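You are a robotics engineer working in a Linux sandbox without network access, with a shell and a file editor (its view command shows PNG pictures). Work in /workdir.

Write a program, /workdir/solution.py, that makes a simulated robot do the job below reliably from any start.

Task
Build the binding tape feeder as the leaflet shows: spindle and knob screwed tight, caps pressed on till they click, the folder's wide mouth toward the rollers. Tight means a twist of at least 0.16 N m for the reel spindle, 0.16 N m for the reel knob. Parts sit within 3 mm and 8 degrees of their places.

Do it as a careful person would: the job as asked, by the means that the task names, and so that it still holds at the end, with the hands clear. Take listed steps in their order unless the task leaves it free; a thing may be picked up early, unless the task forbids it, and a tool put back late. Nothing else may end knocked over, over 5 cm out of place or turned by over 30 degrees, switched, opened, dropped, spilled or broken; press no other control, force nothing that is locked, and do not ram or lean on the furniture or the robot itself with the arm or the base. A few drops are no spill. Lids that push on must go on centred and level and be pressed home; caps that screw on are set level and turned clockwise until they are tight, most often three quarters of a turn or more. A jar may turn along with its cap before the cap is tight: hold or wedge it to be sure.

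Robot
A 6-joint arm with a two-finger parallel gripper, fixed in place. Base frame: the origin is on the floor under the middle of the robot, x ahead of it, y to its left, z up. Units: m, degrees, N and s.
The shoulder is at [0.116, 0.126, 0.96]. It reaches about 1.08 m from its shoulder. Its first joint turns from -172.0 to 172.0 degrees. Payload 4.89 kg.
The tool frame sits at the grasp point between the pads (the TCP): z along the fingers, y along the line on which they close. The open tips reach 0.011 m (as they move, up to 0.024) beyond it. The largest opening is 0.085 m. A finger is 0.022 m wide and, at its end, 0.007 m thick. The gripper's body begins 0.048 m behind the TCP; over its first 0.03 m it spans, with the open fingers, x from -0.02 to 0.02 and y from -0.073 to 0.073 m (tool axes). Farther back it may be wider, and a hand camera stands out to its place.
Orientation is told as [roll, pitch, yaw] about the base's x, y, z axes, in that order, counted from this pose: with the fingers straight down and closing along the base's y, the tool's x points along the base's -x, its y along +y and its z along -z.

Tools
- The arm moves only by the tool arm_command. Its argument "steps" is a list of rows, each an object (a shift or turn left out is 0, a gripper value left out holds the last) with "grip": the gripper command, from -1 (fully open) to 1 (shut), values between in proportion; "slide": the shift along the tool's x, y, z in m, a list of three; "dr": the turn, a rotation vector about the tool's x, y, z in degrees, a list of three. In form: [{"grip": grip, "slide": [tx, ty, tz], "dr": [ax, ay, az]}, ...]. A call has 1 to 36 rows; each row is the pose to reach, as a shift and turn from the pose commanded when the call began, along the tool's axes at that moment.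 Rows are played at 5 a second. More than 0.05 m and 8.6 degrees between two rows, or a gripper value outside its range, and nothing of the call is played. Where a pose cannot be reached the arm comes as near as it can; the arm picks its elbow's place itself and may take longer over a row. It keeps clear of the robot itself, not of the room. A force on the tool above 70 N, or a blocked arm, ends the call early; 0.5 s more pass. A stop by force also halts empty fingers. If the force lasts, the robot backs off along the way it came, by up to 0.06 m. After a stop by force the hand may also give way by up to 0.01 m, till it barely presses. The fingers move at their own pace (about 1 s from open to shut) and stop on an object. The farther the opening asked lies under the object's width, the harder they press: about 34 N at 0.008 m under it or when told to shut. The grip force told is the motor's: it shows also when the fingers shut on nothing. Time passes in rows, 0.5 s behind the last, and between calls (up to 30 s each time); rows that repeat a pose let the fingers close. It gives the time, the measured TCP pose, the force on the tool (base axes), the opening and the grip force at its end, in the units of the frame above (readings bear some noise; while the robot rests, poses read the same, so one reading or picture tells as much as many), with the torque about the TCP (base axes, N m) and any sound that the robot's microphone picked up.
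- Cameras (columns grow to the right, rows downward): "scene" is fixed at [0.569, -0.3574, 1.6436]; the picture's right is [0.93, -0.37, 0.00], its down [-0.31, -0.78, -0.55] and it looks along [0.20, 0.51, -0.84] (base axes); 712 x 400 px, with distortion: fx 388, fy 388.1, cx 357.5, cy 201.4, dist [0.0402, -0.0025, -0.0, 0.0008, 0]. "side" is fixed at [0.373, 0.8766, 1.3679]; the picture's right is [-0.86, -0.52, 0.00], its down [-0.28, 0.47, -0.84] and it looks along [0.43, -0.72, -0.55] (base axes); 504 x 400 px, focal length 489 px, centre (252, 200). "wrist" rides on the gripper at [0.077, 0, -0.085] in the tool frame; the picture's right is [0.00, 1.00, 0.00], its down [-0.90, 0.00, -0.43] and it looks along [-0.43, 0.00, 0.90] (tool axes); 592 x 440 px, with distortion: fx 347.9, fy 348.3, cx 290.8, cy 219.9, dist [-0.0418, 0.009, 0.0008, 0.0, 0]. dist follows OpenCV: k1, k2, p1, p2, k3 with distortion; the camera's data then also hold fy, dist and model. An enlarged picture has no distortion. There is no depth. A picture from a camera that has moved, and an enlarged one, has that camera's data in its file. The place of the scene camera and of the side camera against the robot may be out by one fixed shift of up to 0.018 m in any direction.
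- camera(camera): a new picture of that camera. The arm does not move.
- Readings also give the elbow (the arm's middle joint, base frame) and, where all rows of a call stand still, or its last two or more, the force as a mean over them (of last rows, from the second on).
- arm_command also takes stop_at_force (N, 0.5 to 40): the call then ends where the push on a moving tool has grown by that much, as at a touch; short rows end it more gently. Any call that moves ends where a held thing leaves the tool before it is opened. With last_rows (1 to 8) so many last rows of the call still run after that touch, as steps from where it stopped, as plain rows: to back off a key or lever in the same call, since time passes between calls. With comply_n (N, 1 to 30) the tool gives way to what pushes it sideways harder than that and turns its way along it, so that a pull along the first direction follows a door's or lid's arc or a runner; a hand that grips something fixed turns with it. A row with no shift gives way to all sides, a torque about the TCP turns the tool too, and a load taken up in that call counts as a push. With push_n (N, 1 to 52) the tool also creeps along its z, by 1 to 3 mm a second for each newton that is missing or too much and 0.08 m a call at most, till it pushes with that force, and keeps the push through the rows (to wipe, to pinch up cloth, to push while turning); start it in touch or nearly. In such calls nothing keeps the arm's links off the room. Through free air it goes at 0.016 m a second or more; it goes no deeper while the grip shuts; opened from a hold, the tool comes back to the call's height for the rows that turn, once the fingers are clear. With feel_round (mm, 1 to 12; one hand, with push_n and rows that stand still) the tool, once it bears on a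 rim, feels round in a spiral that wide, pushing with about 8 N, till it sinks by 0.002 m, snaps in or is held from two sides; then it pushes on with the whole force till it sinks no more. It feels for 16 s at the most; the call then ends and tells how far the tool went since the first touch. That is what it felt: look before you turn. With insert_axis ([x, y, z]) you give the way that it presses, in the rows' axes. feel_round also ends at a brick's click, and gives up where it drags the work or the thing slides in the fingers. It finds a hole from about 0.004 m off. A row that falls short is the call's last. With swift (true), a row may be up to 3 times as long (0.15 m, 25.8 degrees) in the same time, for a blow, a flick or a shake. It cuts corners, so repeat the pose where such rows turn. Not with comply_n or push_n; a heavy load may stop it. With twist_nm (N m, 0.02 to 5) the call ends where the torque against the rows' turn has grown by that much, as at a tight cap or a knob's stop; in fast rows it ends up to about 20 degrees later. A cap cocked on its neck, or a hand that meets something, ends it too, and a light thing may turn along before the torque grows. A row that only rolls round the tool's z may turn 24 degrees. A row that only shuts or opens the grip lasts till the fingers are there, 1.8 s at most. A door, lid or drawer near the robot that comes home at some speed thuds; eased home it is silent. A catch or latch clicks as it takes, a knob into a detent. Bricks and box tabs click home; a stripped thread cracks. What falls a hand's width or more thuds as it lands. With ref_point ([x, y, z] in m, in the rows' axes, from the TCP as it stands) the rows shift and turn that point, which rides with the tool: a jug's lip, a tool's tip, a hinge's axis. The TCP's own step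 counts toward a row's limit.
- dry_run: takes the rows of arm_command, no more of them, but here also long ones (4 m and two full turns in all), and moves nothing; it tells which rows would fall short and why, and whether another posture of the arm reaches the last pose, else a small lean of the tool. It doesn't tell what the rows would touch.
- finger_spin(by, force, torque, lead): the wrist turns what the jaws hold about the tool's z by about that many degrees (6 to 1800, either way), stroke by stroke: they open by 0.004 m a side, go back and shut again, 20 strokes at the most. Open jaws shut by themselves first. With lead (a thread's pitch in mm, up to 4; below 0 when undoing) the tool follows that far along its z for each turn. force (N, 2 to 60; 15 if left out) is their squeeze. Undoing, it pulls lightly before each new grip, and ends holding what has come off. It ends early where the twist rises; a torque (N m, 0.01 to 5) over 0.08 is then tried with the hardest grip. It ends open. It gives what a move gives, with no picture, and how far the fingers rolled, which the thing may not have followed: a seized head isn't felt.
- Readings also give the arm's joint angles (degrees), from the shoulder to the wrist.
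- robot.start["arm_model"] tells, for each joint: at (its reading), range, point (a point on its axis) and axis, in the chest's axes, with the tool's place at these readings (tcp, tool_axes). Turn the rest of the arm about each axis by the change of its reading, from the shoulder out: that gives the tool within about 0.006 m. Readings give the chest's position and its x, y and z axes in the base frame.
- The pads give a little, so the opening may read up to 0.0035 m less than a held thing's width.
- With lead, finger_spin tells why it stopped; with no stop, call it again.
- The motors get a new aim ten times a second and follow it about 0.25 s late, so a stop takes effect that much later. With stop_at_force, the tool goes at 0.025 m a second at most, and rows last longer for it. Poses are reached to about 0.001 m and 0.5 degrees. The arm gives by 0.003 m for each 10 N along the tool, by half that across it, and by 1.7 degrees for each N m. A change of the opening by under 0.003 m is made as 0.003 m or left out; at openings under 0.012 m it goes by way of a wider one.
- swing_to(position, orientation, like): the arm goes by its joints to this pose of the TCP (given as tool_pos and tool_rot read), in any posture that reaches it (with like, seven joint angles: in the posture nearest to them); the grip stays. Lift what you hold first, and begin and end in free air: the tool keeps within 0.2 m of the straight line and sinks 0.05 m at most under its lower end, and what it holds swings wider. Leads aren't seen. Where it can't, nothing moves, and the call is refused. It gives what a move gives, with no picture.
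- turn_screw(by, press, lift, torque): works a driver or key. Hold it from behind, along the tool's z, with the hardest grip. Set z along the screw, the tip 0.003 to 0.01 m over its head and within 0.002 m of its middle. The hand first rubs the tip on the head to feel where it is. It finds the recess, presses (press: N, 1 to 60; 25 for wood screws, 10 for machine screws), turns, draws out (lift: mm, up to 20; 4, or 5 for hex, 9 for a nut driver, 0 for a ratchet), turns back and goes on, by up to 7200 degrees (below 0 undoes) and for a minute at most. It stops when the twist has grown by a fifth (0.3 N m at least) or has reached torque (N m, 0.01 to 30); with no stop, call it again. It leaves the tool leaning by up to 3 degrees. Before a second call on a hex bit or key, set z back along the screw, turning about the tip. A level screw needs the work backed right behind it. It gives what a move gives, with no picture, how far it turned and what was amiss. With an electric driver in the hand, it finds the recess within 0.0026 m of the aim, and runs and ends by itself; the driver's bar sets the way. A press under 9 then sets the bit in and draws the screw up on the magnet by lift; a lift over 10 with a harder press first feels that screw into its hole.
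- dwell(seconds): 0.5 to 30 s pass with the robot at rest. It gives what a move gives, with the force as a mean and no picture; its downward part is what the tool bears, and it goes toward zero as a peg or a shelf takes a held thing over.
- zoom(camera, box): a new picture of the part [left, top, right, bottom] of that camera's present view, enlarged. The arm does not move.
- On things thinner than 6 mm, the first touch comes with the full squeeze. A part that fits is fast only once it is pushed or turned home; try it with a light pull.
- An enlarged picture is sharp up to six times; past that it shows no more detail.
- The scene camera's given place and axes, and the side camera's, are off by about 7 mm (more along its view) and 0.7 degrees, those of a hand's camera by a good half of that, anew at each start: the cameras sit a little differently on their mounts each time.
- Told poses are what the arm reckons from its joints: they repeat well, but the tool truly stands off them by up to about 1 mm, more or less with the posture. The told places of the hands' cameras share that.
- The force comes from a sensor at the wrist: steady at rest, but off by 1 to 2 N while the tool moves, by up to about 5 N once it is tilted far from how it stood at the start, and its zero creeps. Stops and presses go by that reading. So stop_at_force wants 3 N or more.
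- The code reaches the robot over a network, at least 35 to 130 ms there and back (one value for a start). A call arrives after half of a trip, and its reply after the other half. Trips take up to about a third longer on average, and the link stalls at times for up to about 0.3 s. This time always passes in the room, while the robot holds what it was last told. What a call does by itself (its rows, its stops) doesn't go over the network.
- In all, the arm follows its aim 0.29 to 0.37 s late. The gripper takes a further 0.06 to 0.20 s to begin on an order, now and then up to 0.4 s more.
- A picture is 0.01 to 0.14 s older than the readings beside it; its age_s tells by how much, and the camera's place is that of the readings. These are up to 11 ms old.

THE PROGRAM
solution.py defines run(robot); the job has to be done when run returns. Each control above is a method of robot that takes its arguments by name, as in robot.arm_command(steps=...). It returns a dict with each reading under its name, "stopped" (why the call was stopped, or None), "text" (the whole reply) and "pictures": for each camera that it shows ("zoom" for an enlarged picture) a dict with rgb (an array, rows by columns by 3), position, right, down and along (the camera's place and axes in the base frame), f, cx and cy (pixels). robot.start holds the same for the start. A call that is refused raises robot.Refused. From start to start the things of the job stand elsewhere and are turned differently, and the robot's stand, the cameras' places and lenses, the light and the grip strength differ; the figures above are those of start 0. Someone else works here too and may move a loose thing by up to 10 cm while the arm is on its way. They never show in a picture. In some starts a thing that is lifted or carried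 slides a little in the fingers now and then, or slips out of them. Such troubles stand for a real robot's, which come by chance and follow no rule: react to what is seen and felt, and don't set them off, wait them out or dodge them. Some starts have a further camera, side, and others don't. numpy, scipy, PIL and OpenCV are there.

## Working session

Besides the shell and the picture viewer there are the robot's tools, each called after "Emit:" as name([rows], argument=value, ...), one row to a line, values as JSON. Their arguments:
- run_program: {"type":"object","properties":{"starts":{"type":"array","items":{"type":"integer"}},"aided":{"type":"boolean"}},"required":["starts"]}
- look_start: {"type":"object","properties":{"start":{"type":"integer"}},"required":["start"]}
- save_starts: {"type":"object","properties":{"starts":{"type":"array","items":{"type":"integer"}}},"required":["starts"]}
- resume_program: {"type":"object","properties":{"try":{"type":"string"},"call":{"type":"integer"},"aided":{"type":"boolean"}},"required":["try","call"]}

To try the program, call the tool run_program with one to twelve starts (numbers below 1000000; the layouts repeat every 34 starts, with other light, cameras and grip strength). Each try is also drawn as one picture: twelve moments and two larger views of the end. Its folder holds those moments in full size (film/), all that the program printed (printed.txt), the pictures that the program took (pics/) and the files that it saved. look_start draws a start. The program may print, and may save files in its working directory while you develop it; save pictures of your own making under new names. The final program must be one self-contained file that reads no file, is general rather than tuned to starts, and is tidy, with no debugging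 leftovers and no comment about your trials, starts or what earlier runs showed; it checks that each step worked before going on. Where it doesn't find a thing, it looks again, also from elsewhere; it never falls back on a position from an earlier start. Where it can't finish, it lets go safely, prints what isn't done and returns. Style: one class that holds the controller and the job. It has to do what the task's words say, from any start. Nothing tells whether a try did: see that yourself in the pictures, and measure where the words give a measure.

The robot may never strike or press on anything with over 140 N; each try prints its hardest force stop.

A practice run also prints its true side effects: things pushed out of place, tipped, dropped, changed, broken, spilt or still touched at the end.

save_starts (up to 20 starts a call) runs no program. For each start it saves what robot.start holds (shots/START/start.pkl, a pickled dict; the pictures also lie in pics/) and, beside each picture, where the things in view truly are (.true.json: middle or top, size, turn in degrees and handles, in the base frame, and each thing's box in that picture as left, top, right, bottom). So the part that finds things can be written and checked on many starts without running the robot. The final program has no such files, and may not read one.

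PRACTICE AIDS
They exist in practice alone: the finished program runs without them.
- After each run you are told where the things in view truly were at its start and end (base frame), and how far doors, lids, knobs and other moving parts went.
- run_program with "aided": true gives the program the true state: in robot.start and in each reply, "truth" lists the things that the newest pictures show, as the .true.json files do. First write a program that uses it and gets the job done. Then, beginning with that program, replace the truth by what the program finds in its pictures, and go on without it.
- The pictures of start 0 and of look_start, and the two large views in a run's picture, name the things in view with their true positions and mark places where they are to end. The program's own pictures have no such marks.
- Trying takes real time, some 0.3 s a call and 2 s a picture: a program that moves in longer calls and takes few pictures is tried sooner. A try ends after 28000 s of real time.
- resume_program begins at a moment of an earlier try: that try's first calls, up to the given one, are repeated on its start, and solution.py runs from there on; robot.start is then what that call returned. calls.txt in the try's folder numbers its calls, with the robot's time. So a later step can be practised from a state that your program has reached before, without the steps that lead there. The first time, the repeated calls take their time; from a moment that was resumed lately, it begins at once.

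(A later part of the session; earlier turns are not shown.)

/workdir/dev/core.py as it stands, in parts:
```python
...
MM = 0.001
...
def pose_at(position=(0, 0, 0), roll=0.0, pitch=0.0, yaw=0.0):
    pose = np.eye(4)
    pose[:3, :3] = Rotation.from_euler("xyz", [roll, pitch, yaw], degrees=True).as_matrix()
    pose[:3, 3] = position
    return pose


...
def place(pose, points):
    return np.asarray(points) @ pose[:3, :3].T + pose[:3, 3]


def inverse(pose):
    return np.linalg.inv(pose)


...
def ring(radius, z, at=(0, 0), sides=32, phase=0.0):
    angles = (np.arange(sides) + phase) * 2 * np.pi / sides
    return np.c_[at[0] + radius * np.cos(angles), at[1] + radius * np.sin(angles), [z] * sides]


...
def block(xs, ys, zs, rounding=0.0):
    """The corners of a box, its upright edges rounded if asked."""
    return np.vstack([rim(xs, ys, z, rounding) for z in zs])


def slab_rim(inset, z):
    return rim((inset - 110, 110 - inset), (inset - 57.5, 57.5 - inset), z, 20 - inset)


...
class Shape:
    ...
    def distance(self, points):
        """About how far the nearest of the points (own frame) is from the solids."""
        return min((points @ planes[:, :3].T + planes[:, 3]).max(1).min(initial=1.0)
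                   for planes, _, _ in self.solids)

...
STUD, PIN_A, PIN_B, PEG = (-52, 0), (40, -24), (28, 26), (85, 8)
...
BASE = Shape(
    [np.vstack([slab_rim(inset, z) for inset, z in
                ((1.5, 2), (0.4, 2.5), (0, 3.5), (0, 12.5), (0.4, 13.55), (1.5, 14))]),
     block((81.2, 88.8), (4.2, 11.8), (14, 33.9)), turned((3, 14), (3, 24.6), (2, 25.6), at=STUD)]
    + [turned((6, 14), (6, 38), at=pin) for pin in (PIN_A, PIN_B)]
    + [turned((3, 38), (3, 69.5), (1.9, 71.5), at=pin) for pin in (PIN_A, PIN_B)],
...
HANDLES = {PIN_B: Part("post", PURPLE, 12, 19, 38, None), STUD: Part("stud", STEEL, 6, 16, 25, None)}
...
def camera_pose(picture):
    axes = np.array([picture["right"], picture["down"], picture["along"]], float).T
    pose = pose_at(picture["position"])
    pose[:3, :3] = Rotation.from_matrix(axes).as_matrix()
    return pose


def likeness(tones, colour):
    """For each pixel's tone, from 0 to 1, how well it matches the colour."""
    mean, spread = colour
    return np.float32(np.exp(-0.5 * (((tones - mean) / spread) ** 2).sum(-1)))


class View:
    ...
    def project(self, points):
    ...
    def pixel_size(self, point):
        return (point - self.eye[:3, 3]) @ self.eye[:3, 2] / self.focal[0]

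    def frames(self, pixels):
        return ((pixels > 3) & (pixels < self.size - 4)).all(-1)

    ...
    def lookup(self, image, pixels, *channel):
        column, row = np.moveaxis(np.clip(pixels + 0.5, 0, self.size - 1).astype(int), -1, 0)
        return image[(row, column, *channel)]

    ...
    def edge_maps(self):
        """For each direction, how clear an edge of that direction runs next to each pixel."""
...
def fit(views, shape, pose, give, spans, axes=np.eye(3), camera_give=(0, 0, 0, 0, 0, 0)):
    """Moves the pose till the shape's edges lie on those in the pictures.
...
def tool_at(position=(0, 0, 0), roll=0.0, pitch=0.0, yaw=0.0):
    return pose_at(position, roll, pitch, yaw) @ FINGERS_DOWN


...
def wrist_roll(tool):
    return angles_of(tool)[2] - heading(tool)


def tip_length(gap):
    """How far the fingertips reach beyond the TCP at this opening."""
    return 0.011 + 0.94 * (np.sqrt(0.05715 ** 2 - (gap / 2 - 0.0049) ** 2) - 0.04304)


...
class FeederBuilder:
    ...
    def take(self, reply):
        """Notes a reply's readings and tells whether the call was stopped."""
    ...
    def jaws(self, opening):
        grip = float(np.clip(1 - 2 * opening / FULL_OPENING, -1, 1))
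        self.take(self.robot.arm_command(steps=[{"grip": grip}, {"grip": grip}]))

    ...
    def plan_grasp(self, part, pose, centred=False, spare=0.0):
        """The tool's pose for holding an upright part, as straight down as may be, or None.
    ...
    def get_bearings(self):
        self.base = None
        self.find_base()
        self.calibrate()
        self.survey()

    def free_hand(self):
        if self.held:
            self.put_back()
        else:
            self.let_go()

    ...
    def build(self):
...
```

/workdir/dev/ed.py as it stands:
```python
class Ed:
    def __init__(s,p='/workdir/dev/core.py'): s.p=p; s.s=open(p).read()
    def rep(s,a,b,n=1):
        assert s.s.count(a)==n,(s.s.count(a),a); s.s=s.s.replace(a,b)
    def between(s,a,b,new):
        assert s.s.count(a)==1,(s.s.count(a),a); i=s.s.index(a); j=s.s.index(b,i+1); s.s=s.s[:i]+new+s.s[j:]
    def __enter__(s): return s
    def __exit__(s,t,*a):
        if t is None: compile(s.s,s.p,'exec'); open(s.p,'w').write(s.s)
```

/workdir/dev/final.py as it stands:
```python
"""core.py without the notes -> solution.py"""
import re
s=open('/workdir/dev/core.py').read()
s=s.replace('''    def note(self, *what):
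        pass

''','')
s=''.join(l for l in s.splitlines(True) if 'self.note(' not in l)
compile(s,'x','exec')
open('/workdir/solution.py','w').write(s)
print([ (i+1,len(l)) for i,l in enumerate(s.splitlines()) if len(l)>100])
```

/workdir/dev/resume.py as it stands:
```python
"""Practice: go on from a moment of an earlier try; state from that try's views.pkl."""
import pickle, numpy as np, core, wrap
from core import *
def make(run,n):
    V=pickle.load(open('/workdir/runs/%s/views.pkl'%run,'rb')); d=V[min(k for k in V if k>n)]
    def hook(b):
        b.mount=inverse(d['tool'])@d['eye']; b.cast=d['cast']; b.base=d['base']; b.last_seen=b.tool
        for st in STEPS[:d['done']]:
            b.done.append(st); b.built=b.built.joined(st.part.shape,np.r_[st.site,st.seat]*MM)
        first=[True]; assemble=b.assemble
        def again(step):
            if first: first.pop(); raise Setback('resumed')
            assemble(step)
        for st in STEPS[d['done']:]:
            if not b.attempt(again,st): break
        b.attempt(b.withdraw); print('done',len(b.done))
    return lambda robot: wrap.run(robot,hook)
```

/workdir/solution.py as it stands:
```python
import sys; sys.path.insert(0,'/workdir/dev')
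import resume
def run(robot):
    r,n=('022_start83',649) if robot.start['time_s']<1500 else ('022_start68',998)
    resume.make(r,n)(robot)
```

```bash
cd /workdir/dev; cat > e2.py <<'E'
from ed import Ed
with Ed() as e:
    e.rep('''    marks=[slab_rim(0.4, 13.55), ring(2, 25.6, STUD), ring(1.9, 71.5, PIN_A), ring(1.9, 71.5, PIN_B)],
''','''    marks=[slab_rim(0.4, 13.55), ring(2, 25.6, STUD),
           ring(1.9, 71.5, PIN_A), ring(1.9, 71.5, PIN_B)],
''')
    e.rep('''19, 38, None), STUD: Part''','''19, 38, None),
           STUD: Part''')
    e.rep('''            flat = (flat * (1 + near * (k1 + near * (k2 + near * k3)) + 2 * (flat @ skew)[..., None])
                    + near * skew)
''','''            radial = 1 + near * (k1 + near * (k2 + near * k3))
            flat = flat * (radial + 2 * (flat @ skew)[..., None]) + near * skew
''')
    e.rep('''        return (self.lookup(self.edge_maps(), pixels, bins % self.BINS) * self.frames(pixels)).mean(1)
''','''        clarity = self.lookup(self.edge_maps(), pixels, bins % self.BINS)
        return (clarity * self.frames(pixels)).mean(1)
''')
    e.rep('''        mask = np.uint8(self.lookup(likeness(self.tone, colour), pixels) * self.frames(pixels) > 0.2)
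        mask = cv2.morphologyEx(mask, cv2''','''        tint = self.lookup(likeness(self.tone, colour), pixels) * self.frames(pixels)
        mask = cv2.morphologyEx(np.uint8(tint > 0.2), cv2''')
    e.rep("The likeliest poses of a part, from the poses in which it may rest and the grid's spots.","The likeliest poses of a part, from its resting poses on the spots of the grid.")
    e.between('''    tip = tip_length(gap * MM) / MM
    return [block((-depth''','''

@lru_cache(maxsize=None)
def hand''','''    tip, half = tip_length(gap * MM) / MM, gap / 2
    sections = (11, 8, 0, 15), (11, 14, 15, 34), (18, 38, 34, 72)
    return [block((-depth, depth), sorted((side * half, side * (half + thickness))),
                  (tip - end, tip - start)) for depth, thickness, start, end in sections]
''')
    e.rep('''            grasp = self.plan_grasp(HANDLES[site], self.base @ pose_at(np.r_[site, 0] * MM), spare=0.01)
''','''            foot = self.base @ pose_at(np.r_[site, 0] * MM)
            grasp = self.plan_grasp(HANDLES[site], foot, spare=0.01)
''')
    e.rep("How much wider than a part the jaws open to take it (mm); less at times, for tight spots.","How much wider than a part the jaws open (mm); every third try suits tight spots.")
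    e.rep("Lowers the held part along its post till it bears on its seat, its thread or its catch.","Lowers the held part along its post till it bears on its seat, thread or catch.")
    e.rep('''        poses = [fit([view], shape, guess, (0.2, 0.2, 3, 0, 0, 4), (2, 1, 0.6)) for guess in guesses]
''','''        poses = [fit([view], shape, guess, (0.2, 0.2, 3, 0, 0, 4), (2, 1, 0.6))
                 for guess in guesses]
''')
    # docstrings
    e.rep('''def place(pose, points):
''','''def place(pose, points):
    """The points, given in the pose's own frame, in outer axes."""
''')
    e.rep('''def ring(radius, z, at=(0, 0), sides=32, phase=0.0):
''','''def ring(radius, z, at=(0, 0), sides=32, phase=0.0):
    """Points round a level circle."""
''')
    e.rep('''def slab_rim(inset, z):
''','''def slab_rim(inset, z):
    """The outline of the base's slab at a height."""
''')
    e.rep('''    def project(self, points):
''','''    def project(self, points):
        """The pixels at which the points appear."""
''')
    e.rep('''    def pixel_size(self, point):
''','''    def pixel_size(self, point):
        """The width of a pixel at the point's distance."""
''')
    e.rep('''    def frames(self, pixels):
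''','''    def frames(self, pixels):
        """Which pixels lie inside the picture."""
''')
    e.rep('''def tool_at(position=(0, 0, 0), roll=0.0, pitch=0.0, yaw=0.0):
''','''def tool_at(position=(0, 0, 0), roll=0.0, pitch=0.0, yaw=0.0):
    """The tool's pose from its position and its angles as the robot tells them."""
''')
    e.rep('''def wrist_roll(tool):
''','''def wrist_roll(tool):
    """How far the last joint is turned from its middle at this pose."""
''')
    e.rep('''    def jaws(self, opening):
''','''    def jaws(self, opening):
        """Drives the jaws to the opening, or onto what is between them."""
''')
    e.rep('''    def get_bearings(self):
''','''    def get_bearings(self):
        """Finds the base, the camera's true place on the hand, the trays and the parts."""
''')
    e.rep('''    def free_hand(self):
''','''    def free_hand(self):
        """Puts down what the hand holds and leaves it open in free air."""
''')
    e.rep('''    def build(self):
''','''    def build(self):
        """Follows the leaflet as far as it can, and tells what is left."""
''')
    e.rep('''    def has_clicked''','''    def has_clicked''',0)
    e.rep('''        self.heard = ""
        self.take(robot.start)
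        self.aim = self.tool
        self.lens = robot.camera(camera="wrist")["pictures"]["wrist"]
        self.mount = inverse(self.tool) @ camera_pose(self.lens)
        self.cast = np.zeros(3)
        self.base, self.built = None, BASE
        self.trays, self.loose, self.done = [], [], []
        self.tries = 0
''','''        self.heard = ""             # the sounds during the present step
        self.take(robot.start)
        self.aim = self.tool        # the commanded pose; self.tool is the measured one
        self.lens = robot.camera(camera="wrist")["pictures"]["wrist"]
        self.mount = inverse(self.tool) @ camera_pose(self.lens)
        self.cast = np.zeros(3)     # the camera's colour cast
        self.base = None            # the base's pose,
        self.built = BASE           # and its shape with the parts fitted so far
        self.trays = []             # (pose, sides) of each mat
        self.loose = []             # (part, pose) of what stands on them
        self.done = []              # the steps that are done
        self.tries = 0              # how often the present step has failed
''')
    e.rep('''"""Builds the binding tape feeder, guided by the wrist camera and the wrist's force sensor.

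''','''"""Builds the binding tape feeder, guided by the wrist camera and the wrist's force sensor.

The base and the parts are found by fitting their shapes to the edges in the pictures. Each step
of the leaflet fetches a part, lowers it on its post, screws or presses it home if need be, and
looks whether it sits. After a setback the robot looks everything over and tries that step again.

''')
E
python3 e2.py; python3 final.py; cp core.py core_025.py; sed -n '/^    # ---- the loose parts/,/^    # ---- taking and carrying/p' ../solution.py
```

```text
[]
    # ---- the loose parts

    def sightings(self, view, part, around, radius, fallen=False):
        """Where the view shows this part loose near a point, as (belief, pose) pairs."""
        steps = np.arange(-radius, radius, 2.5 * view.pixel_size(around))
        grid = np.dstack(np.meshgrid(steps, steps, [0.0])).reshape(-1, 3)
        grid = grid[np.linalg.norm(grid, axis=1) < radius] + around
        grid[:, 2] = self.ground(grid)
        found = []
        for pose in view.search(part, resting_poses(part, fallen), grid, 20 if fallen else 6):
            pose = fit([view], part.shape, pose, (3, 3, 2, 8 * fallen, 8 * fallen, 8), (3, 2, 1))
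            found.append((view.belief(part, pose), pose))
        return [(belief, pose) for belief, pose in found if belief > 0.45]

    def survey(self):
        """Finds the trays, and the parts that stand on them."""
        self.look_at(self.base[:3, 3], 0.55, (0, 20, -20)[self.tries % 3])
        trays, views = [], []
        for tray, _ in self.view().patches(GREEN, self.table + MAT, 0.01)[:2]:
            self.look_at(tray[:3, 3], 0.32)
            views.append((self.view_of_parts(), tray[:3, 3]))
            trays += views[-1][0].patches(GREEN, self.table + MAT, 0.03)[:1]
        self.trays, self.loose = trays or self.trays, []
        for part in PARTS:
            wanted, poses = [step.part for step in STEPS[len(self.done):]].count(part), []
            found = [sighting for view, middle in views if wanted
                     for sighting in self.sightings(view, part, middle, 0.18)]
            for _, pose in sorted(found, key=score, reverse=True):
                if len(poses) < wanted and all(apart(pose, other) > 0.012 for other in poses):
                    poses.append(pose)
            self.loose += [(part, pose) for pose in poses]

    def doubt(self, part, pose):
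        """How much more clearly the pictures must speak for a pose that is unlikely in itself."""
        corners = place(pose, part.shape.corners)
        sunk = corners[:, 2].min() < self.table - 5 * MM
        afloat = (corners[:, 2] - self.ground(corners)).min() > 6 * MM
        fitted = any(step.part is part and apart(pose, self.seat_of(step)) < part.shape.radius
                     for step in self.done)
        return 0.08 * is_tilted(pose) + 0.15 * afloat + (sunk or fitted)

    def weigh(self, views, part, guess, tilt):
        """Fits a guess to the views; returns the evidence for it, the belief in it and the pose.

        The evidence is the length of edge that is borne out, less the length that isn't.
        """
        pose = fit(views, part.shape, guess, (3, 3, 3, tilt, tilt, 8), (3, 2, 1, 0.6))
        belief = np.mean([view.belief(part, pose) for view in views]) - self.doubt(part, pose)
        length = sum(view.edge_length(part.shape, pose) for view in views)
        return (belief - 0.52) * length, belief, pose

    def confirm(self, part, first, guesses, yaw):
        """Checks sightings from a second side, which also tells their height and tilt."""
        self.look_at(place(guesses[0], part.shape.middle), yaw=yaw)
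        views = [first, self.view_of_parts(place(guesses[0], part.shape.corners), 0.02)]
        fits = []
        for rise in np.array([0, -7, 9, 20, 35, 50]) * MM:
            for guess, tilt in product(guesses, (0, 8)):
                ray = place(guess, part.shape.middle) - first.eye[:3, 3]
                fits.append(self.weigh(views, part, shifted(guess, ray * rise / ray[2]), tilt))
            _, belief, pose = max(fits, key=score)
            if belief > 0.7:
                break
        # The outline may be much the same with the part end for end, or standing straight.
        waist = part.shape.waist
        turned_over = pose @ shifted(np.eye(4), (0, 0, 0), (0, np.pi, 0), waist)
        for guess in [pose] if part in REVERSIBLE else [pose, turned_over]:
            straight = pose_at(place(guess, waist), 180 * (tilt_of(guess) > 90), yaw=yaw_of(guess))
            fits += [self.weigh(views, part, guess, 8),
                     self.weigh(views, part, straight @ pose_at(-waist), 0)]
        evidence, belief, pose = max(fits, key=score)
        return pose if evidence > 0 else None

    def find(self, part):
        """The pose of a loose part: looked for where it last was, then farther around."""
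        known = [pose for other, pose in self.loose if other is part]
        if self.last_seen is not None:
            known.insert(0, self.last_seen)
        wider = known[:1] + [self.base] + [tray for tray, _ in self.trays]
        wider += [shifted(self.base, (-0.1, side, 0)) for side in (-0.35, 0.35)]
        places = [(pose, 0.21, 0.13) for pose in known] + [(pose, 0.33, 0.25) for pose in wider]
        first_side, second_side = ((-40, 40), (40, -40), (-100, -20), (100, 20))[self.tries % 4]
        for near, height, radius in places:
            point = np.r_[near[:2, 3], self.table + MAT]
            self.look_at(point, height, first_side)
            view = self.view_of_parts()
            found = self.sightings(view, part, point, radius)
            if self.tries or not found:
                found += self.sightings(view, part, point, radius, fallen=True)
            guesses = [pose for _, pose in sorted(found, key=score, reverse=True)]
            while guesses:
                middles = np.array([place(guess, part.shape.middle) for guess in guesses])
                same = np.linalg.norm(middles - middles[0], axis=1) < 0.02
                pose = self.confirm(part, view, list(compress(guesses, same))[:5], second_side)
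                if pose is not None:
                    self.last_seen = pose
                    self.loose = [item for item in self.loose if apart(item[1], pose) > 0.012]
                    return pose
                guesses = list(compress(guesses, ~same))
        raise Setback(f"the {part.name} isn't to be seen")

    # ---- planning the hand's poses

    def obstacles(self, near, spare=0.0):
        """Points on everything known near a place, but for those within spare of it.

        The hand comes from above, so the space under the reel's discs counts as taken too.
        """
        feeder = place(self.base, self.built.points[::2])
        clouds = [feeder] + [feeder[feeder[:, 2] > self.table + 0.035][::2] - drop * UP
                             for drop in (0.01, 0.02)]
        clouds += [place(pose, part.shape.points[::2]) for part, pose in self.loose]
        for (tray, sides), outside in product(self.trays, (1 * MM, 5 * MM)):
            corners = (sides / 2 + outside) * [(-1, -1), (1, -1), (1, 1), (-1, 1), (-1, -1)]
            edge = np.linspace(corners[:-1], corners[1:], 60).reshape(-1, 2)
            clouds.append(place(tray, np.c_[edge, [TRAY_RIM] * len(edge)]))
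        points = np.vstack(clouds)
        distance = np.linalg.norm(points[:, :2] - near[:2, 3], axis=1)
        return points[(distance < 0.18) & (distance > spare)]

    def easiest(self, options, width, room, points, own=np.zeros((0, 3)), lift=FREE_HEIGHT):
        """Of the (cost, tool pose) options, the best that is in reach and clear, or None.

        The jaws go between the width and so much more room (mm) there, clear of the points;
        open, they are also clear of the part's own points. The tool rises by lift from there.
        """
        swept, wide = hand(round(width), round(width + room)), hand(round(width + room))
        roll = 0 if self.held else (0, 0, 100, -100)[self.tries % 4]    # retries vary the side
        best = np.inf, None
        for cost, tool in sorted(options, key=score):
            if cost >= best[0]:
                break
            if (leans_too_far(tool) or abs(wrist_roll(tool)) > MOST_ROLL or overreach(tool) > 0
                    or overreach(shifted(tool, lift * UP)) > 0.008
                    or wrist_at(tool)[2] < self.table + 0.095):
                continue
            corners, back = place(tool, swept.corners), inverse(tool)
            below = (corners[:, 2] - self.ground(corners)).min() / MM
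            if below < -1:
                continue
            beside = min(swept.distance(place(back, points)), wide.distance(place(back, own))) / MM
            if beside > -2:
                cost += 100 * max(0, 1.5 - below) + 30 * max(0, 6 - beside) + 200 * max(0, -beside)
                cost += 0.3 * abs(wrist_roll(tool) - roll)
                best = min(best, (cost, tool), key=score)
        return best[1]

    @property
    def jaw_room(self):
        """How much wider than a part the jaws open (mm); every third try suits tight spots."""
        return 7 if self.tries % 3 == 2 else 18

    def plan_grasp(self, part, pose, centred=False, spare=0.0):
        """The tool's pose for holding an upright part, as straight down as may be, or None.

        Centred, the tool's axis is the part's.
        """
        yaws = yaw_of(pose) + np.array([0, 180]) if part is FOLDER else range(0, 360, 10)
        leans, offsets = ([0], [0]) if centred else (range(0, 46, 5), (0, -3, 3, -6, 6))
        options = []
        for lean, across, higher in product(leans, offsets, (0, 5)):
            tips = part.low + higher + 11 * np.sin(lean * DEGREE)
            crossing = (tips + part.high) / 2
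            depth = (crossing - tips) * MM / np.cos(lean * DEGREE) - tip_length(part.width * MM)
            for yaw, pitch in product(yaws, {-lean, lean}) if tips < part.high - 2 else ():
                tool = tool_at(pose[:3, 3] + crossing * MM * UP, pitch=pitch, yaw=yaw)
                options.append((10 * lean + 25 * (abs(across) + higher),
                                tool @ pose_at((across * MM, 0, depth))))
        return self.easiest(options, part.width, self.jaw_room, self.obstacles(pose, spare))

    def plan_rescue(self, part, pose):
        """The tool's pose for holding a part however it lies, so as to stand it up, or None."""
        if part in (FOLDER, FOLDER_BY_ITS_ENDS):
            spins = (0, 180) if part is FOLDER else (90, 270)
        else:
            spins = range(0, 360, 15)
            toward = np.degrees(np.arctan2(pose[1, 2], pose[0, 2]))
            pose = pose_at(pose[:3, 3], pitch=tilt_of(pose), yaw=toward)
        square = []
        for spin, pitch in product(spins, range(-180, 180, 5)):
            grip = pose @ tool_at((part.low + part.high) / 2 * MM * UP, pitch=pitch, yaw=spin)
            if leans_too_far(grip):
                continue
            if part in REVERSIBLE:
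                pitch = (pitch + 90) % 180 - 90
            cost = 10 * abs(pitch - np.clip(pitch, *PITCHES)) + 180 - tilt_of(grip) + abs(pitch)
            for across, depth in product((-6, -3, 0, 3, 6), (3.5, 6, 9)):
                offset = across * MM, 0, depth * MM - tip_length(part.width * MM)
                square.append((cost + 5 * abs(across) - 15 * depth, grip @ pose_at(offset)))
        options = list(square)
        # In a narrow gap the jaws may come askew: they turn the part into line as they close.
        for skew in (20, -20, 40, -40, 65, -65):
            turn = shifted(np.eye(4), (0, 0, 0), skew * DEGREE * UP, place(pose, part.shape.waist))
            options += [(cost + 8 * abs(skew), turn @ tool) for cost, tool in square]
        return self.easiest(options, part.width, self.jaw_room, self.obstacles(pose),
                            own=place(pose, part.shape.points))

    def free_spot(self, radius):
        """The place on a tray that has the most room for a part, in easy reach if there is one."""
        best = (False, False, -np.inf), None
        for tray, sides in self.trays:
            for local in product(*(np.arange(-half, half, 0.01) for half in sides / 2)):
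                spot = tray @ pose_at((*local, 0))
                room = min(*(sides / 2 - np.abs(local)), *(
                    apart(spot, pose) - part.shape.radius for part, pose in self.loose)) - radius
                if room > 0:
                    near = overreach(tool_at(spot[:3, 3] + 0.03 * UP)) < -0.01
                    best = max(best, ((room > 0.005, near, room), spot), key=score)
        return best[1]

    def plan_set_down(self):
        """The tool's pose with the held part on a tray, as upright as may be, or None.

        A part that can't be stood up at once is laid with its top toward the robot.
        """
        part, spot = self.held, self.free_spot(self.held.shape.radius)
        if spot is None:
            return None
        options = []
        for pitch, yaw in product(range(PITCHES[0], PITCHES[1] + 1, 5), range(0, 360, 15)):
            tool = tool_at(pitch=pitch, yaw=yaw)
            pose = tool @ self.in_hand
            tilt = min(tilt_of(pose), 180 - tilt_of(pose)) if part in REVERSIBLE else tilt_of(pose)
            tool[:3, 3] = spot[:3, 3] - (*place(pose, part.shape.middle)[:2], self.lowest(tool))
            options.append((20 * tilt + 100 * pose[0, 2], tool))
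        return self.easiest(options, part.width, 11, self.obstacles(spot))

    def plan_mount(self, step):
        """The tool's pose with the held part on its seat."""
        seat, options = self.seat_of(step), []
        for yaw in [0] if step.part is FOLDER else range(0, 360, 10):
            tool = seat @ pose_at(yaw=yaw) @ inverse(self.in_hand)
            options.append((0.6 * abs(wrist_roll(tool) - 110) * (step.fixing == "screw"), tool))
        points = self.obstacles(seat, 6.5 * MM)
        points = points[points[:, 2] > seat[2, 3] + 0.5 * MM]
        tool = self.easiest(options, step.part.width, 8, points,
                            lift=(step.top - step.seat + 10) * MM)
        if tool is None:
            raise Setback(f"there is no way to bring the {step.part.name} to its place")
        return tool

    # ---- taking and carrying
```

```bash
cd /workdir; cat > solution.py <<'E'
import sys; sys.path.insert(0,'/workdir/dev')
from wrap import run
E
```

```text
(no output)
```

Emit:
run_program(starts=[78,80,81,82,86,87])

```text
start 78: the program ran to its end; ended at 831 s after 436 calls; force stops 0; side effects: none; picture: runs/025_start78/film.png
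truly, at the start (base frame, m): feeder base middle [0.902, 0.228, 0.786], turned -91.0 degrees; nylon bush middle [0.78, 0.052, 0.759], turned -92.0 degrees; lower disc middle [0.865, 0.602, 0.767], turned -94.0 degrees; binding tape roll middle [0.759, 0.535, 0.765], turned -94.0 degrees; upper disc middle [0.853, 0.452, 0.762], turned -94.0 degrees; guide roller middle [0.875, -0.092, 0.768], turned -92.0 degrees; guide roller middle [0.873, -0.152, 0.768], turned -92.0 degrees; tape folder middle [0.777, -0.02, 0.779], turned -92.0 degrees; reel spindle middle [0.88, 0.048, 0.792], turned -92.0 degrees; reel knob middle [0.877, -0.022, 0.763], turned -92.0 degrees; roller cap middle [0.775, -0.098, 0.76], turned -92.0 degrees; roller cap middle [0.773, -0.153, 0.76], turned -92.0 degrees
truly, at the end (base frame, m): feeder base middle [0.903, 0.228, 0.786], turned -91.0 degrees; nylon bush middle [0.904, 0.28, 0.783], turned -42.0 degrees; lower disc middle [0.904, 0.28, 0.799], turned -113.0 degrees; binding tape roll middle [0.903, 0.279, 0.8], turned -116.0 degrees; upper disc middle [0.904, 0.28, 0.818], turned -102.0 degrees; guide roller middle [0.878, 0.189, 0.801], turned -68.0 degrees; guide roller middle [0.928, 0.199, 0.801], turned -113.0 degrees; tape folder middle [0.909, 0.141, 0.788], turned -92.0 degrees; reel spindle middle [0.904, 0.28, 0.801], turned 43.0 degrees; reel knob middle [0.904, 0.28, 0.836], turned 47.0 degrees; roller cap middle [0.928, 0.199, 0.82], turned -50.0 degrees; roller cap middle [0.878, 0.188, 0.82], turned -62.0 degrees; roller tray middle [0.821, -0.055, 0.756], turned -92.0 degrees; tape feeder leaflet middle [1.135, 0.215, 0.883], turned -90.0 degrees
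truly, parts that move: sewing pedal turns from 0 (shut) to 11 (open) degrees: -0 at the start, -0 to -0 on the way, -0 at the end
Setback: the tape roll is no longer where it was.
The feeder is built.
sim 831s real 471s calls 436

start 80: the program ran to its end; ended at 776 s after 428 calls; force stops 0; side effects: none; picture: runs/025_start80/film.png
truly, at the start (base frame, m): feeder base middle [0.855, 0.269, 0.786], turned -86.0 degrees; nylon bush middle [0.738, 0.062, 0.759], turned -92.0 degrees; lower disc middle [0.81, 0.661, 0.767], turned -88.0 degrees; binding tape roll middle [0.712, 0.583, 0.765], turned -88.0 degrees; upper disc middle [0.815, 0.511, 0.762], turned -88.0 degrees; guide roller middle [0.832, -0.082, 0.768], turned -92.0 degrees; guide roller middle [0.829, -0.142, 0.768], turned -92.0 degrees; tape folder middle [0.735, -0.01, 0.779], turned -92.0 degrees; reel spindle middle [0.838, 0.057, 0.792], turned -92.0 degrees; reel knob middle [0.835, -0.012, 0.763], turned -92.0 degrees; roller cap middle [0.732, -0.088, 0.76], turned -92.0 degrees; roller cap middle [0.729, -0.143, 0.76], turned -92.0 degrees; roller tray middle [0.778, -0.045, 0.756], turned -92.0 degrees
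truly, at the end (base frame, m): feeder base middle [0.855, 0.27, 0.786], turned -86.0 degrees; nylon bush middle [0.851, 0.321, 0.783], turned -44.0 degrees; lower disc middle [0.851, 0.321, 0.799], turned -109.0 degrees; binding tape roll middle [0.851, 0.322, 0.8], turned -108.0 degrees; upper disc middle [0.851, 0.321, 0.818], turned -111.0 degrees; guide roller middle [0.835, 0.228, 0.801], turned -69.0 degrees; guide roller middle [0.884, 0.243, 0.801], turned -98.0 degrees; tape folder middle [0.87, 0.184, 0.788], turned -86.0 degrees; reel spindle middle [0.851, 0.321, 0.801], turned 43.0 degrees; reel knob middle [0.851, 0.321, 0.836], turned 41.0 degrees; roller cap middle [0.883, 0.244, 0.82], turned -47.0 degrees; roller cap middle [0.834, 0.228, 0.82], turned -65.0 degrees; roller tray middle [0.778, -0.045, 0.756], turned -92.0 degrees; tape feeder leaflet middle [1.085, 0.265, 0.883], turned -90.0 degrees; pressing board middle [1.035, -0.095, 0.756], turned -90.0 degrees
truly, parts that move: sewing pedal turns from 0 (shut) to 11 (open) degrees: -0 at the start, -0 to -0 on the way, -0 at the end
The feeder is built.
sim 776s real 443s calls 428

start 81: the program ran to its end; ended at 843 s after 469 calls; force stops 0; side effects: none; picture: runs/025_start81/film.png
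truly, at the start (base frame, m): feeder base middle [0.82, 0.117, 0.786], turned -89.0 degrees; nylon bush middle [0.732, -0.064, 0.759], turned -92.0 degrees; lower disc middle [0.813, 0.47, 0.767], turned -90.0 degrees; binding tape roll middle [0.713, 0.395, 0.765], turned -90.0 degrees; upper disc middle [0.814, 0.32, 0.762], turned -90.0 degrees; guide roller middle [0.828, -0.208, 0.768], turned -92.0 degrees; guide roller middle [0.826, -0.268, 0.768], turned -92.0 degrees; tape folder middle [0.73, -0.136, 0.779], turned -92.0 degrees; reel spindle middle [0.832, -0.068, 0.792], turned -92.0 degrees; reel knob middle [0.83, -0.138, 0.763], turned -92.0 degrees; roller cap middle [0.727, -0.214, 0.76], turned -92.0 degrees; roller cap middle [0.725, -0.269, 0.76], turned -92.0 degrees
truly, at the end (base frame, m): feeder base middle [0.82, 0.117, 0.786], turned -89.0 degrees; nylon bush middle [0.819, 0.169, 0.783], turned -52.0 degrees; lower disc middle [0.819, 0.169, 0.799], turned -109.0 degrees; binding tape roll middle [0.819, 0.169, 0.8], turned -105.0 degrees; upper disc middle [0.819, 0.169, 0.818], turned -101.0 degrees; guide roller middle [0.797, 0.077, 0.801], turned -77.0 degrees; guide roller middle [0.846, 0.09, 0.801], turned -94.0 degrees; tape folder middle [0.83, 0.03, 0.788], turned -89.0 degrees; reel spindle middle [0.819, 0.169, 0.801], turned 37.0 degrees; reel knob middle [0.819, 0.169, 0.836], turned 41.0 degrees; roller cap middle [0.846, 0.09, 0.82], turned -51.0 degrees; roller cap middle [0.797, 0.077, 0.82], turned -75.0 degrees; roller tray middle [0.774, -0.171, 0.756], turned -92.0 degrees; tape feeder leaflet middle [1.085, 0.115, 0.883], turned -90.0 degrees; reel tray middle [0.773, 0.395, 0.756], turned -90.0 degrees
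truly, parts that move: sewing pedal turns from 0 (shut) to 11 (open) degrees: -0 at the start, -0 to -0 on the way, -0 at the end; iron heat dial turns from 0 (shut) to 270 (open) degrees: 0 at the start, 0 to 0 on the way, 0 at the end
Setback: the roller has slid in the fingers.
The feeder is built.
sim 843s real 495s calls 469

start 82: the program ran to its end; ended at 765 s after 416 calls; force stops 0; side effects: none; picture: runs/025_start82/film.png
truly, at the start (base frame, m): feeder base middle [0.857, 0.055, 0.786], turned -90.0 degrees; nylon bush middle [0.735, -0.12, 0.759], turned -90.0 degrees; lower disc middle [0.824, 0.408, 0.767], turned -91.0 degrees; binding tape roll middle [0.722, 0.335, 0.765], turned -91.0 degrees; upper disc middle [0.821, 0.258, 0.762], turned -91.0 degrees; guide roller middle [0.835, -0.26, 0.768], turned -90.0 degrees; guide roller middle [0.835, -0.32, 0.768], turned -90.0 degrees; tape folder middle [0.735, -0.192, 0.779], turned -90.0 degrees; reel spindle middle [0.835, -0.12, 0.792], turned -90.0 degrees; reel knob middle [0.835, -0.19, 0.763], turned -90.0 degrees; roller cap middle [0.735, -0.27, 0.76], turned -90.0 degrees; roller cap middle [0.735, -0.325, 0.76], turned -90.0 degrees; roller tray middle [0.78, -0.225, 0.756], turned -90.0 degrees
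truly, at the end (base frame, m): feeder base middle [0.857, 0.055, 0.786], turned -90.0 degrees; nylon bush middle [0.857, 0.107, 0.783], turned -50.0 degrees; lower disc middle [0.857, 0.107, 0.799], turned -111.0 degrees; binding tape roll middle [0.857, 0.107, 0.8], turned -112.0 degrees; upper disc middle [0.857, 0.107, 0.818], turned -103.0 degrees; guide roller middle [0.883, 0.026, 0.801], turned -94.0 degrees; guide roller middle [0.833, 0.015, 0.801], turned -72.0 degrees; tape folder middle [0.865, -0.032, 0.788], turned -90.0 degrees; reel spindle middle [0.857, 0.107, 0.801], turned 40.0 degrees; reel knob middle [0.857, 0.107, 0.836], turned 50.0 degrees; roller cap middle [0.833, 0.015, 0.82], turned -70.0 degrees; roller cap middle [0.883, 0.026, 0.82], turned -53.0 degrees; roller tray middle [0.78, -0.225, 0.756], turned -90.0 degrees; tape feeder leaflet middle [1.085, 0.065, 0.883], turned -90.0 degrees; reel tray middle [0.782, 0.334, 0.756], turned -91.0 degrees; pressing board middle [1.035, -0.295, 0.756], turned -90.0 degrees
truly, parts that move: sewing pedal turns from 0 (shut) to 11 (open) degrees: -0 at the start, -0 to -0 on the way, -0 at the end; iron heat dial turns from 0 (shut) to 270 (open) degrees: 0 at the start, 0 to 0 on the way, 0 at the end
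The feeder is built.
sim 765s real 450s calls 416

start 86: the program ran to its end; ended at 858 s after 436 calls; force stops 0; side effects: none; picture: runs/025_start86/film.png
truly, at the start (base frame, m): feeder base middle [0.9, 0.171, 0.786], turned -86.0 degrees; nylon bush middle [0.789, -0.033, 0.759], turned -92.0 degrees; lower disc middle [0.853, 0.539, 0.767], turned -88.0 degrees; binding tape roll middle [0.756, 0.459, 0.765], turned -88.0 degrees; upper disc middle [0.859, 0.389, 0.762], turned -88.0 degrees; guide roller middle [0.884, -0.176, 0.768], turned -92.0 degrees; guide roller middle [0.883, -0.236, 0.768], turned -92.0 degrees; tape folder middle [0.787, -0.105, 0.779], turned -92.0 degrees; reel spindle middle [0.889, -0.036, 0.792], turned -92.0 degrees; reel knob middle [0.887, -0.106, 0.763], turned -92.0 degrees; roller cap middle [0.784, -0.183, 0.76], turned -92.0 degrees; roller cap middle [0.783, -0.238, 0.76], turned -92.0 degrees; roller tray middle [0.831, -0.14, 0.756], turned -92.0 degrees
truly, at the end (base frame, m): feeder base middle [0.9, 0.171, 0.786], turned -86.0 degrees; nylon bush middle [0.897, 0.223, 0.783], turned -47.0 degrees; lower disc middle [0.896, 0.223, 0.799], turned -114.0 degrees; binding tape roll middle [0.896, 0.223, 0.8], turned -101.0 degrees; upper disc middle [0.896, 0.223, 0.818], turned -103.0 degrees; guide roller middle [0.879, 0.129, 0.801], turned -67.0 degrees; guide roller middle [0.928, 0.145, 0.801], turned -103.0 degrees; tape folder middle [0.915, 0.085, 0.788], turned -86.0 degrees; reel spindle middle [0.896, 0.223, 0.801], turned 39.0 degrees; reel knob middle [0.896, 0.223, 0.836], turned 52.0 degrees; roller cap middle [0.928, 0.145, 0.82], turned -68.0 degrees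; roller cap middle [0.879, 0.129, 0.82], turned -71.0 degrees; roller tray middle [0.831, -0.14, 0.756], turned -92.0 degrees; tape feeder leaflet middle [1.135, 0.165, 0.883], turned -90.0 degrees; reel tray middle [0.816, 0.462, 0.756], turned -88.0 degrees
truly, parts that move: sewing pedal turns from 0 (shut) to 11 (open) degrees: -0 at the start, -0 to -0 on the way, -0 at the end; iron heat dial turns from 0 (shut) to 270 (open) degrees: 0 at the start, 0 to 0 on the way, 0 at the end
Setback: the upper disc is no longer where it was.
The feeder is built.
sim 858s real 487s calls 436

start 87: the program ran to its end; ended at 932 s after 470 calls; force stops 0; side effects: none; picture: runs/025_start87/film.png
truly, at the start (base frame, m): feeder base middle [0.909, 0.109, 0.786], turned -96.0 degrees; nylon bush middle [0.785, -0.07, 0.759], turned -90.0 degrees; lower disc middle [0.86, 0.472, 0.767], turned -87.0 degrees; binding tape roll middle [0.765, 0.392, 0.765], turned -87.0 degrees; upper disc middle [0.868, 0.323, 0.762], turned -87.0 degrees; guide roller middle [0.885, -0.21, 0.768], turned -90.0 degrees; guide roller middle [0.885, -0.27, 0.768], turned -90.0 degrees; tape folder middle [0.785, -0.142, 0.779], turned -90.0 degrees; reel spindle middle [0.885, -0.07, 0.792], turned -90.0 degrees; reel knob middle [0.885, -0.14, 0.763], turned -90.0 degrees; roller cap middle [0.785, -0.22, 0.76], turned -90.0 degrees; roller cap middle [0.785, -0.275, 0.76], turned -90.0 degrees; roller tray middle [0.83, -0.175, 0.756], turned -90.0 degrees
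truly, at the end (base frame, m): feeder base middle [0.909, 0.109, 0.786], turned -96.0 degrees; nylon bush middle [0.915, 0.161, 0.783], turned -46.0 degrees; lower disc middle [0.915, 0.161, 0.799], turned -95.0 degrees; binding tape roll middle [0.916, 0.161, 0.8], turned -104.0 degrees; upper disc middle [0.915, 0.161, 0.818], turned -100.0 degrees; guide roller middle [0.932, 0.079, 0.801], turned -115.0 degrees; guide roller middle [0.881, 0.072, 0.801], turned -67.0 degrees; tape folder middle [0.908, 0.022, 0.788], turned -96.0 degrees; reel spindle middle [0.915, 0.161, 0.801], turned 36.0 degrees; reel knob middle [0.915, 0.161, 0.836], turned 46.0 degrees; roller cap middle [0.932, 0.078, 0.82], turned -66.0 degrees; roller cap middle [0.881, 0.072, 0.82], turned -69.0 degrees; roller tray middle [0.83, -0.175, 0.756], turned -90.0 degrees; tape feeder leaflet middle [1.135, 0.115, 0.883], turned -90.0 degrees; reel tray middle [0.824, 0.395, 0.756], turned -87.0 degrees; pressing board middle [1.085, -0.245, 0.756], turned -90.0 degrees
truly, parts that move: sewing pedal turns from 0 (shut) to 11 (open) degrees: -0 at the start, -0 to -0 on the way, -0 at the end; iron heat dial turns from 0 (shut) to 270 (open) degrees: 0 at the start, 0 to 0 on the way, 0 at the end
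Setback: the lower disc has slid in the fingers.
Setback: the roller is no longer where it was.
The feeder is built.
sim 932s real 552s calls 470
```

```bash
cd /workdir; for d in runs/025*; do echo "$(basename $d): $(grep 'NOTE tight' $d/log.txt | sed 's/NOTE tight //' | awk '{printf "n%d zero %s last %s %s %s | ", NF, $1,$(NF-2),$(NF-1),$NF}') snaps $(grep -c '^   #.* snap' $d/log.txt); grip $(grep 'NOTE stroke' $d/log.txt | wc -l) strokes; minconf $(grep 'NOTE confirmed' $d/log.txt | awk '{print $3}' | sort -n | head -1); min onpost $(grep 'NOTE on post' $d/log.txt | awk '$4>0.4{print $4}' | sort -n | head -1); calib $(grep 'NOTE calib' $d/log.txt | cut -c12-45)"; done; grep -h 'NOTE lower' runs/025*/log.txt | wc -l; grep -h 'NOTE lower' runs/025*/log.txt | awk '$4>9'
```

```text
025_start78: n5 zero 0 last 0.26 0.22 0.29] | n4 zero 0.01 last [0. 0.28 0.28] |  snaps 2; grip 20 strokes; minconf 0.725; min onpost 0.712; calib [0.94 0.93 0.92 0.92 0.91 0.77] <[
025_start80: n18 zero 0 last 0.15 0.19 0.28] | n5 zero -0.01 last 0.26 0.04 0.28] |  snaps 2; grip 20 strokes; minconf 0.729; min onpost 0.706; calib [0.93 0.88 0.82 0.95 0.93 0.8 ] <[
025_start81: n18 zero 0.01 last 0.14 0.24 0.28] | n17 zero -0.01 last 0.25 0.26 0.26] |  snaps 2; grip 20 strokes; minconf 0.763; min onpost 0.718; calib [0.95 0.79 0.78 0.87 0.81 0.85] <[
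025_start82: n4 zero 0 last [0. 0.29 0.27] | n9 zero -0.01 last 0.21 0.26 0.27] |  snaps 2; grip 20 strokes; minconf 0.794; min onpost 0.711; calib [0.94 0.9  0.78 0.84 0.81 0.92] <[
025_start86: n7 zero 0 last 0.2 0.24 0.25] | n4 zero 0 last [0. 0.27 0.28] |  snaps 2; grip 20 strokes; minconf 0.732; min onpost 0.798; calib [0.95 0.9  0.83 0.92 0.94 0.82] <[
025_start87: n4 zero 0 last [0. 0.25 0.28] | n8 zero -0.01 last 0.19 0.28 0.25] |  snaps 2; grip 20 strokes; minconf 0.715; min onpost 0.706; calib [0.92 0.81 0.79 0.9  0.89 0.76] <[
79
NOTE lower True 47.1 [0.23 0.04] (-0.5,-0.1,-0.3) None
```

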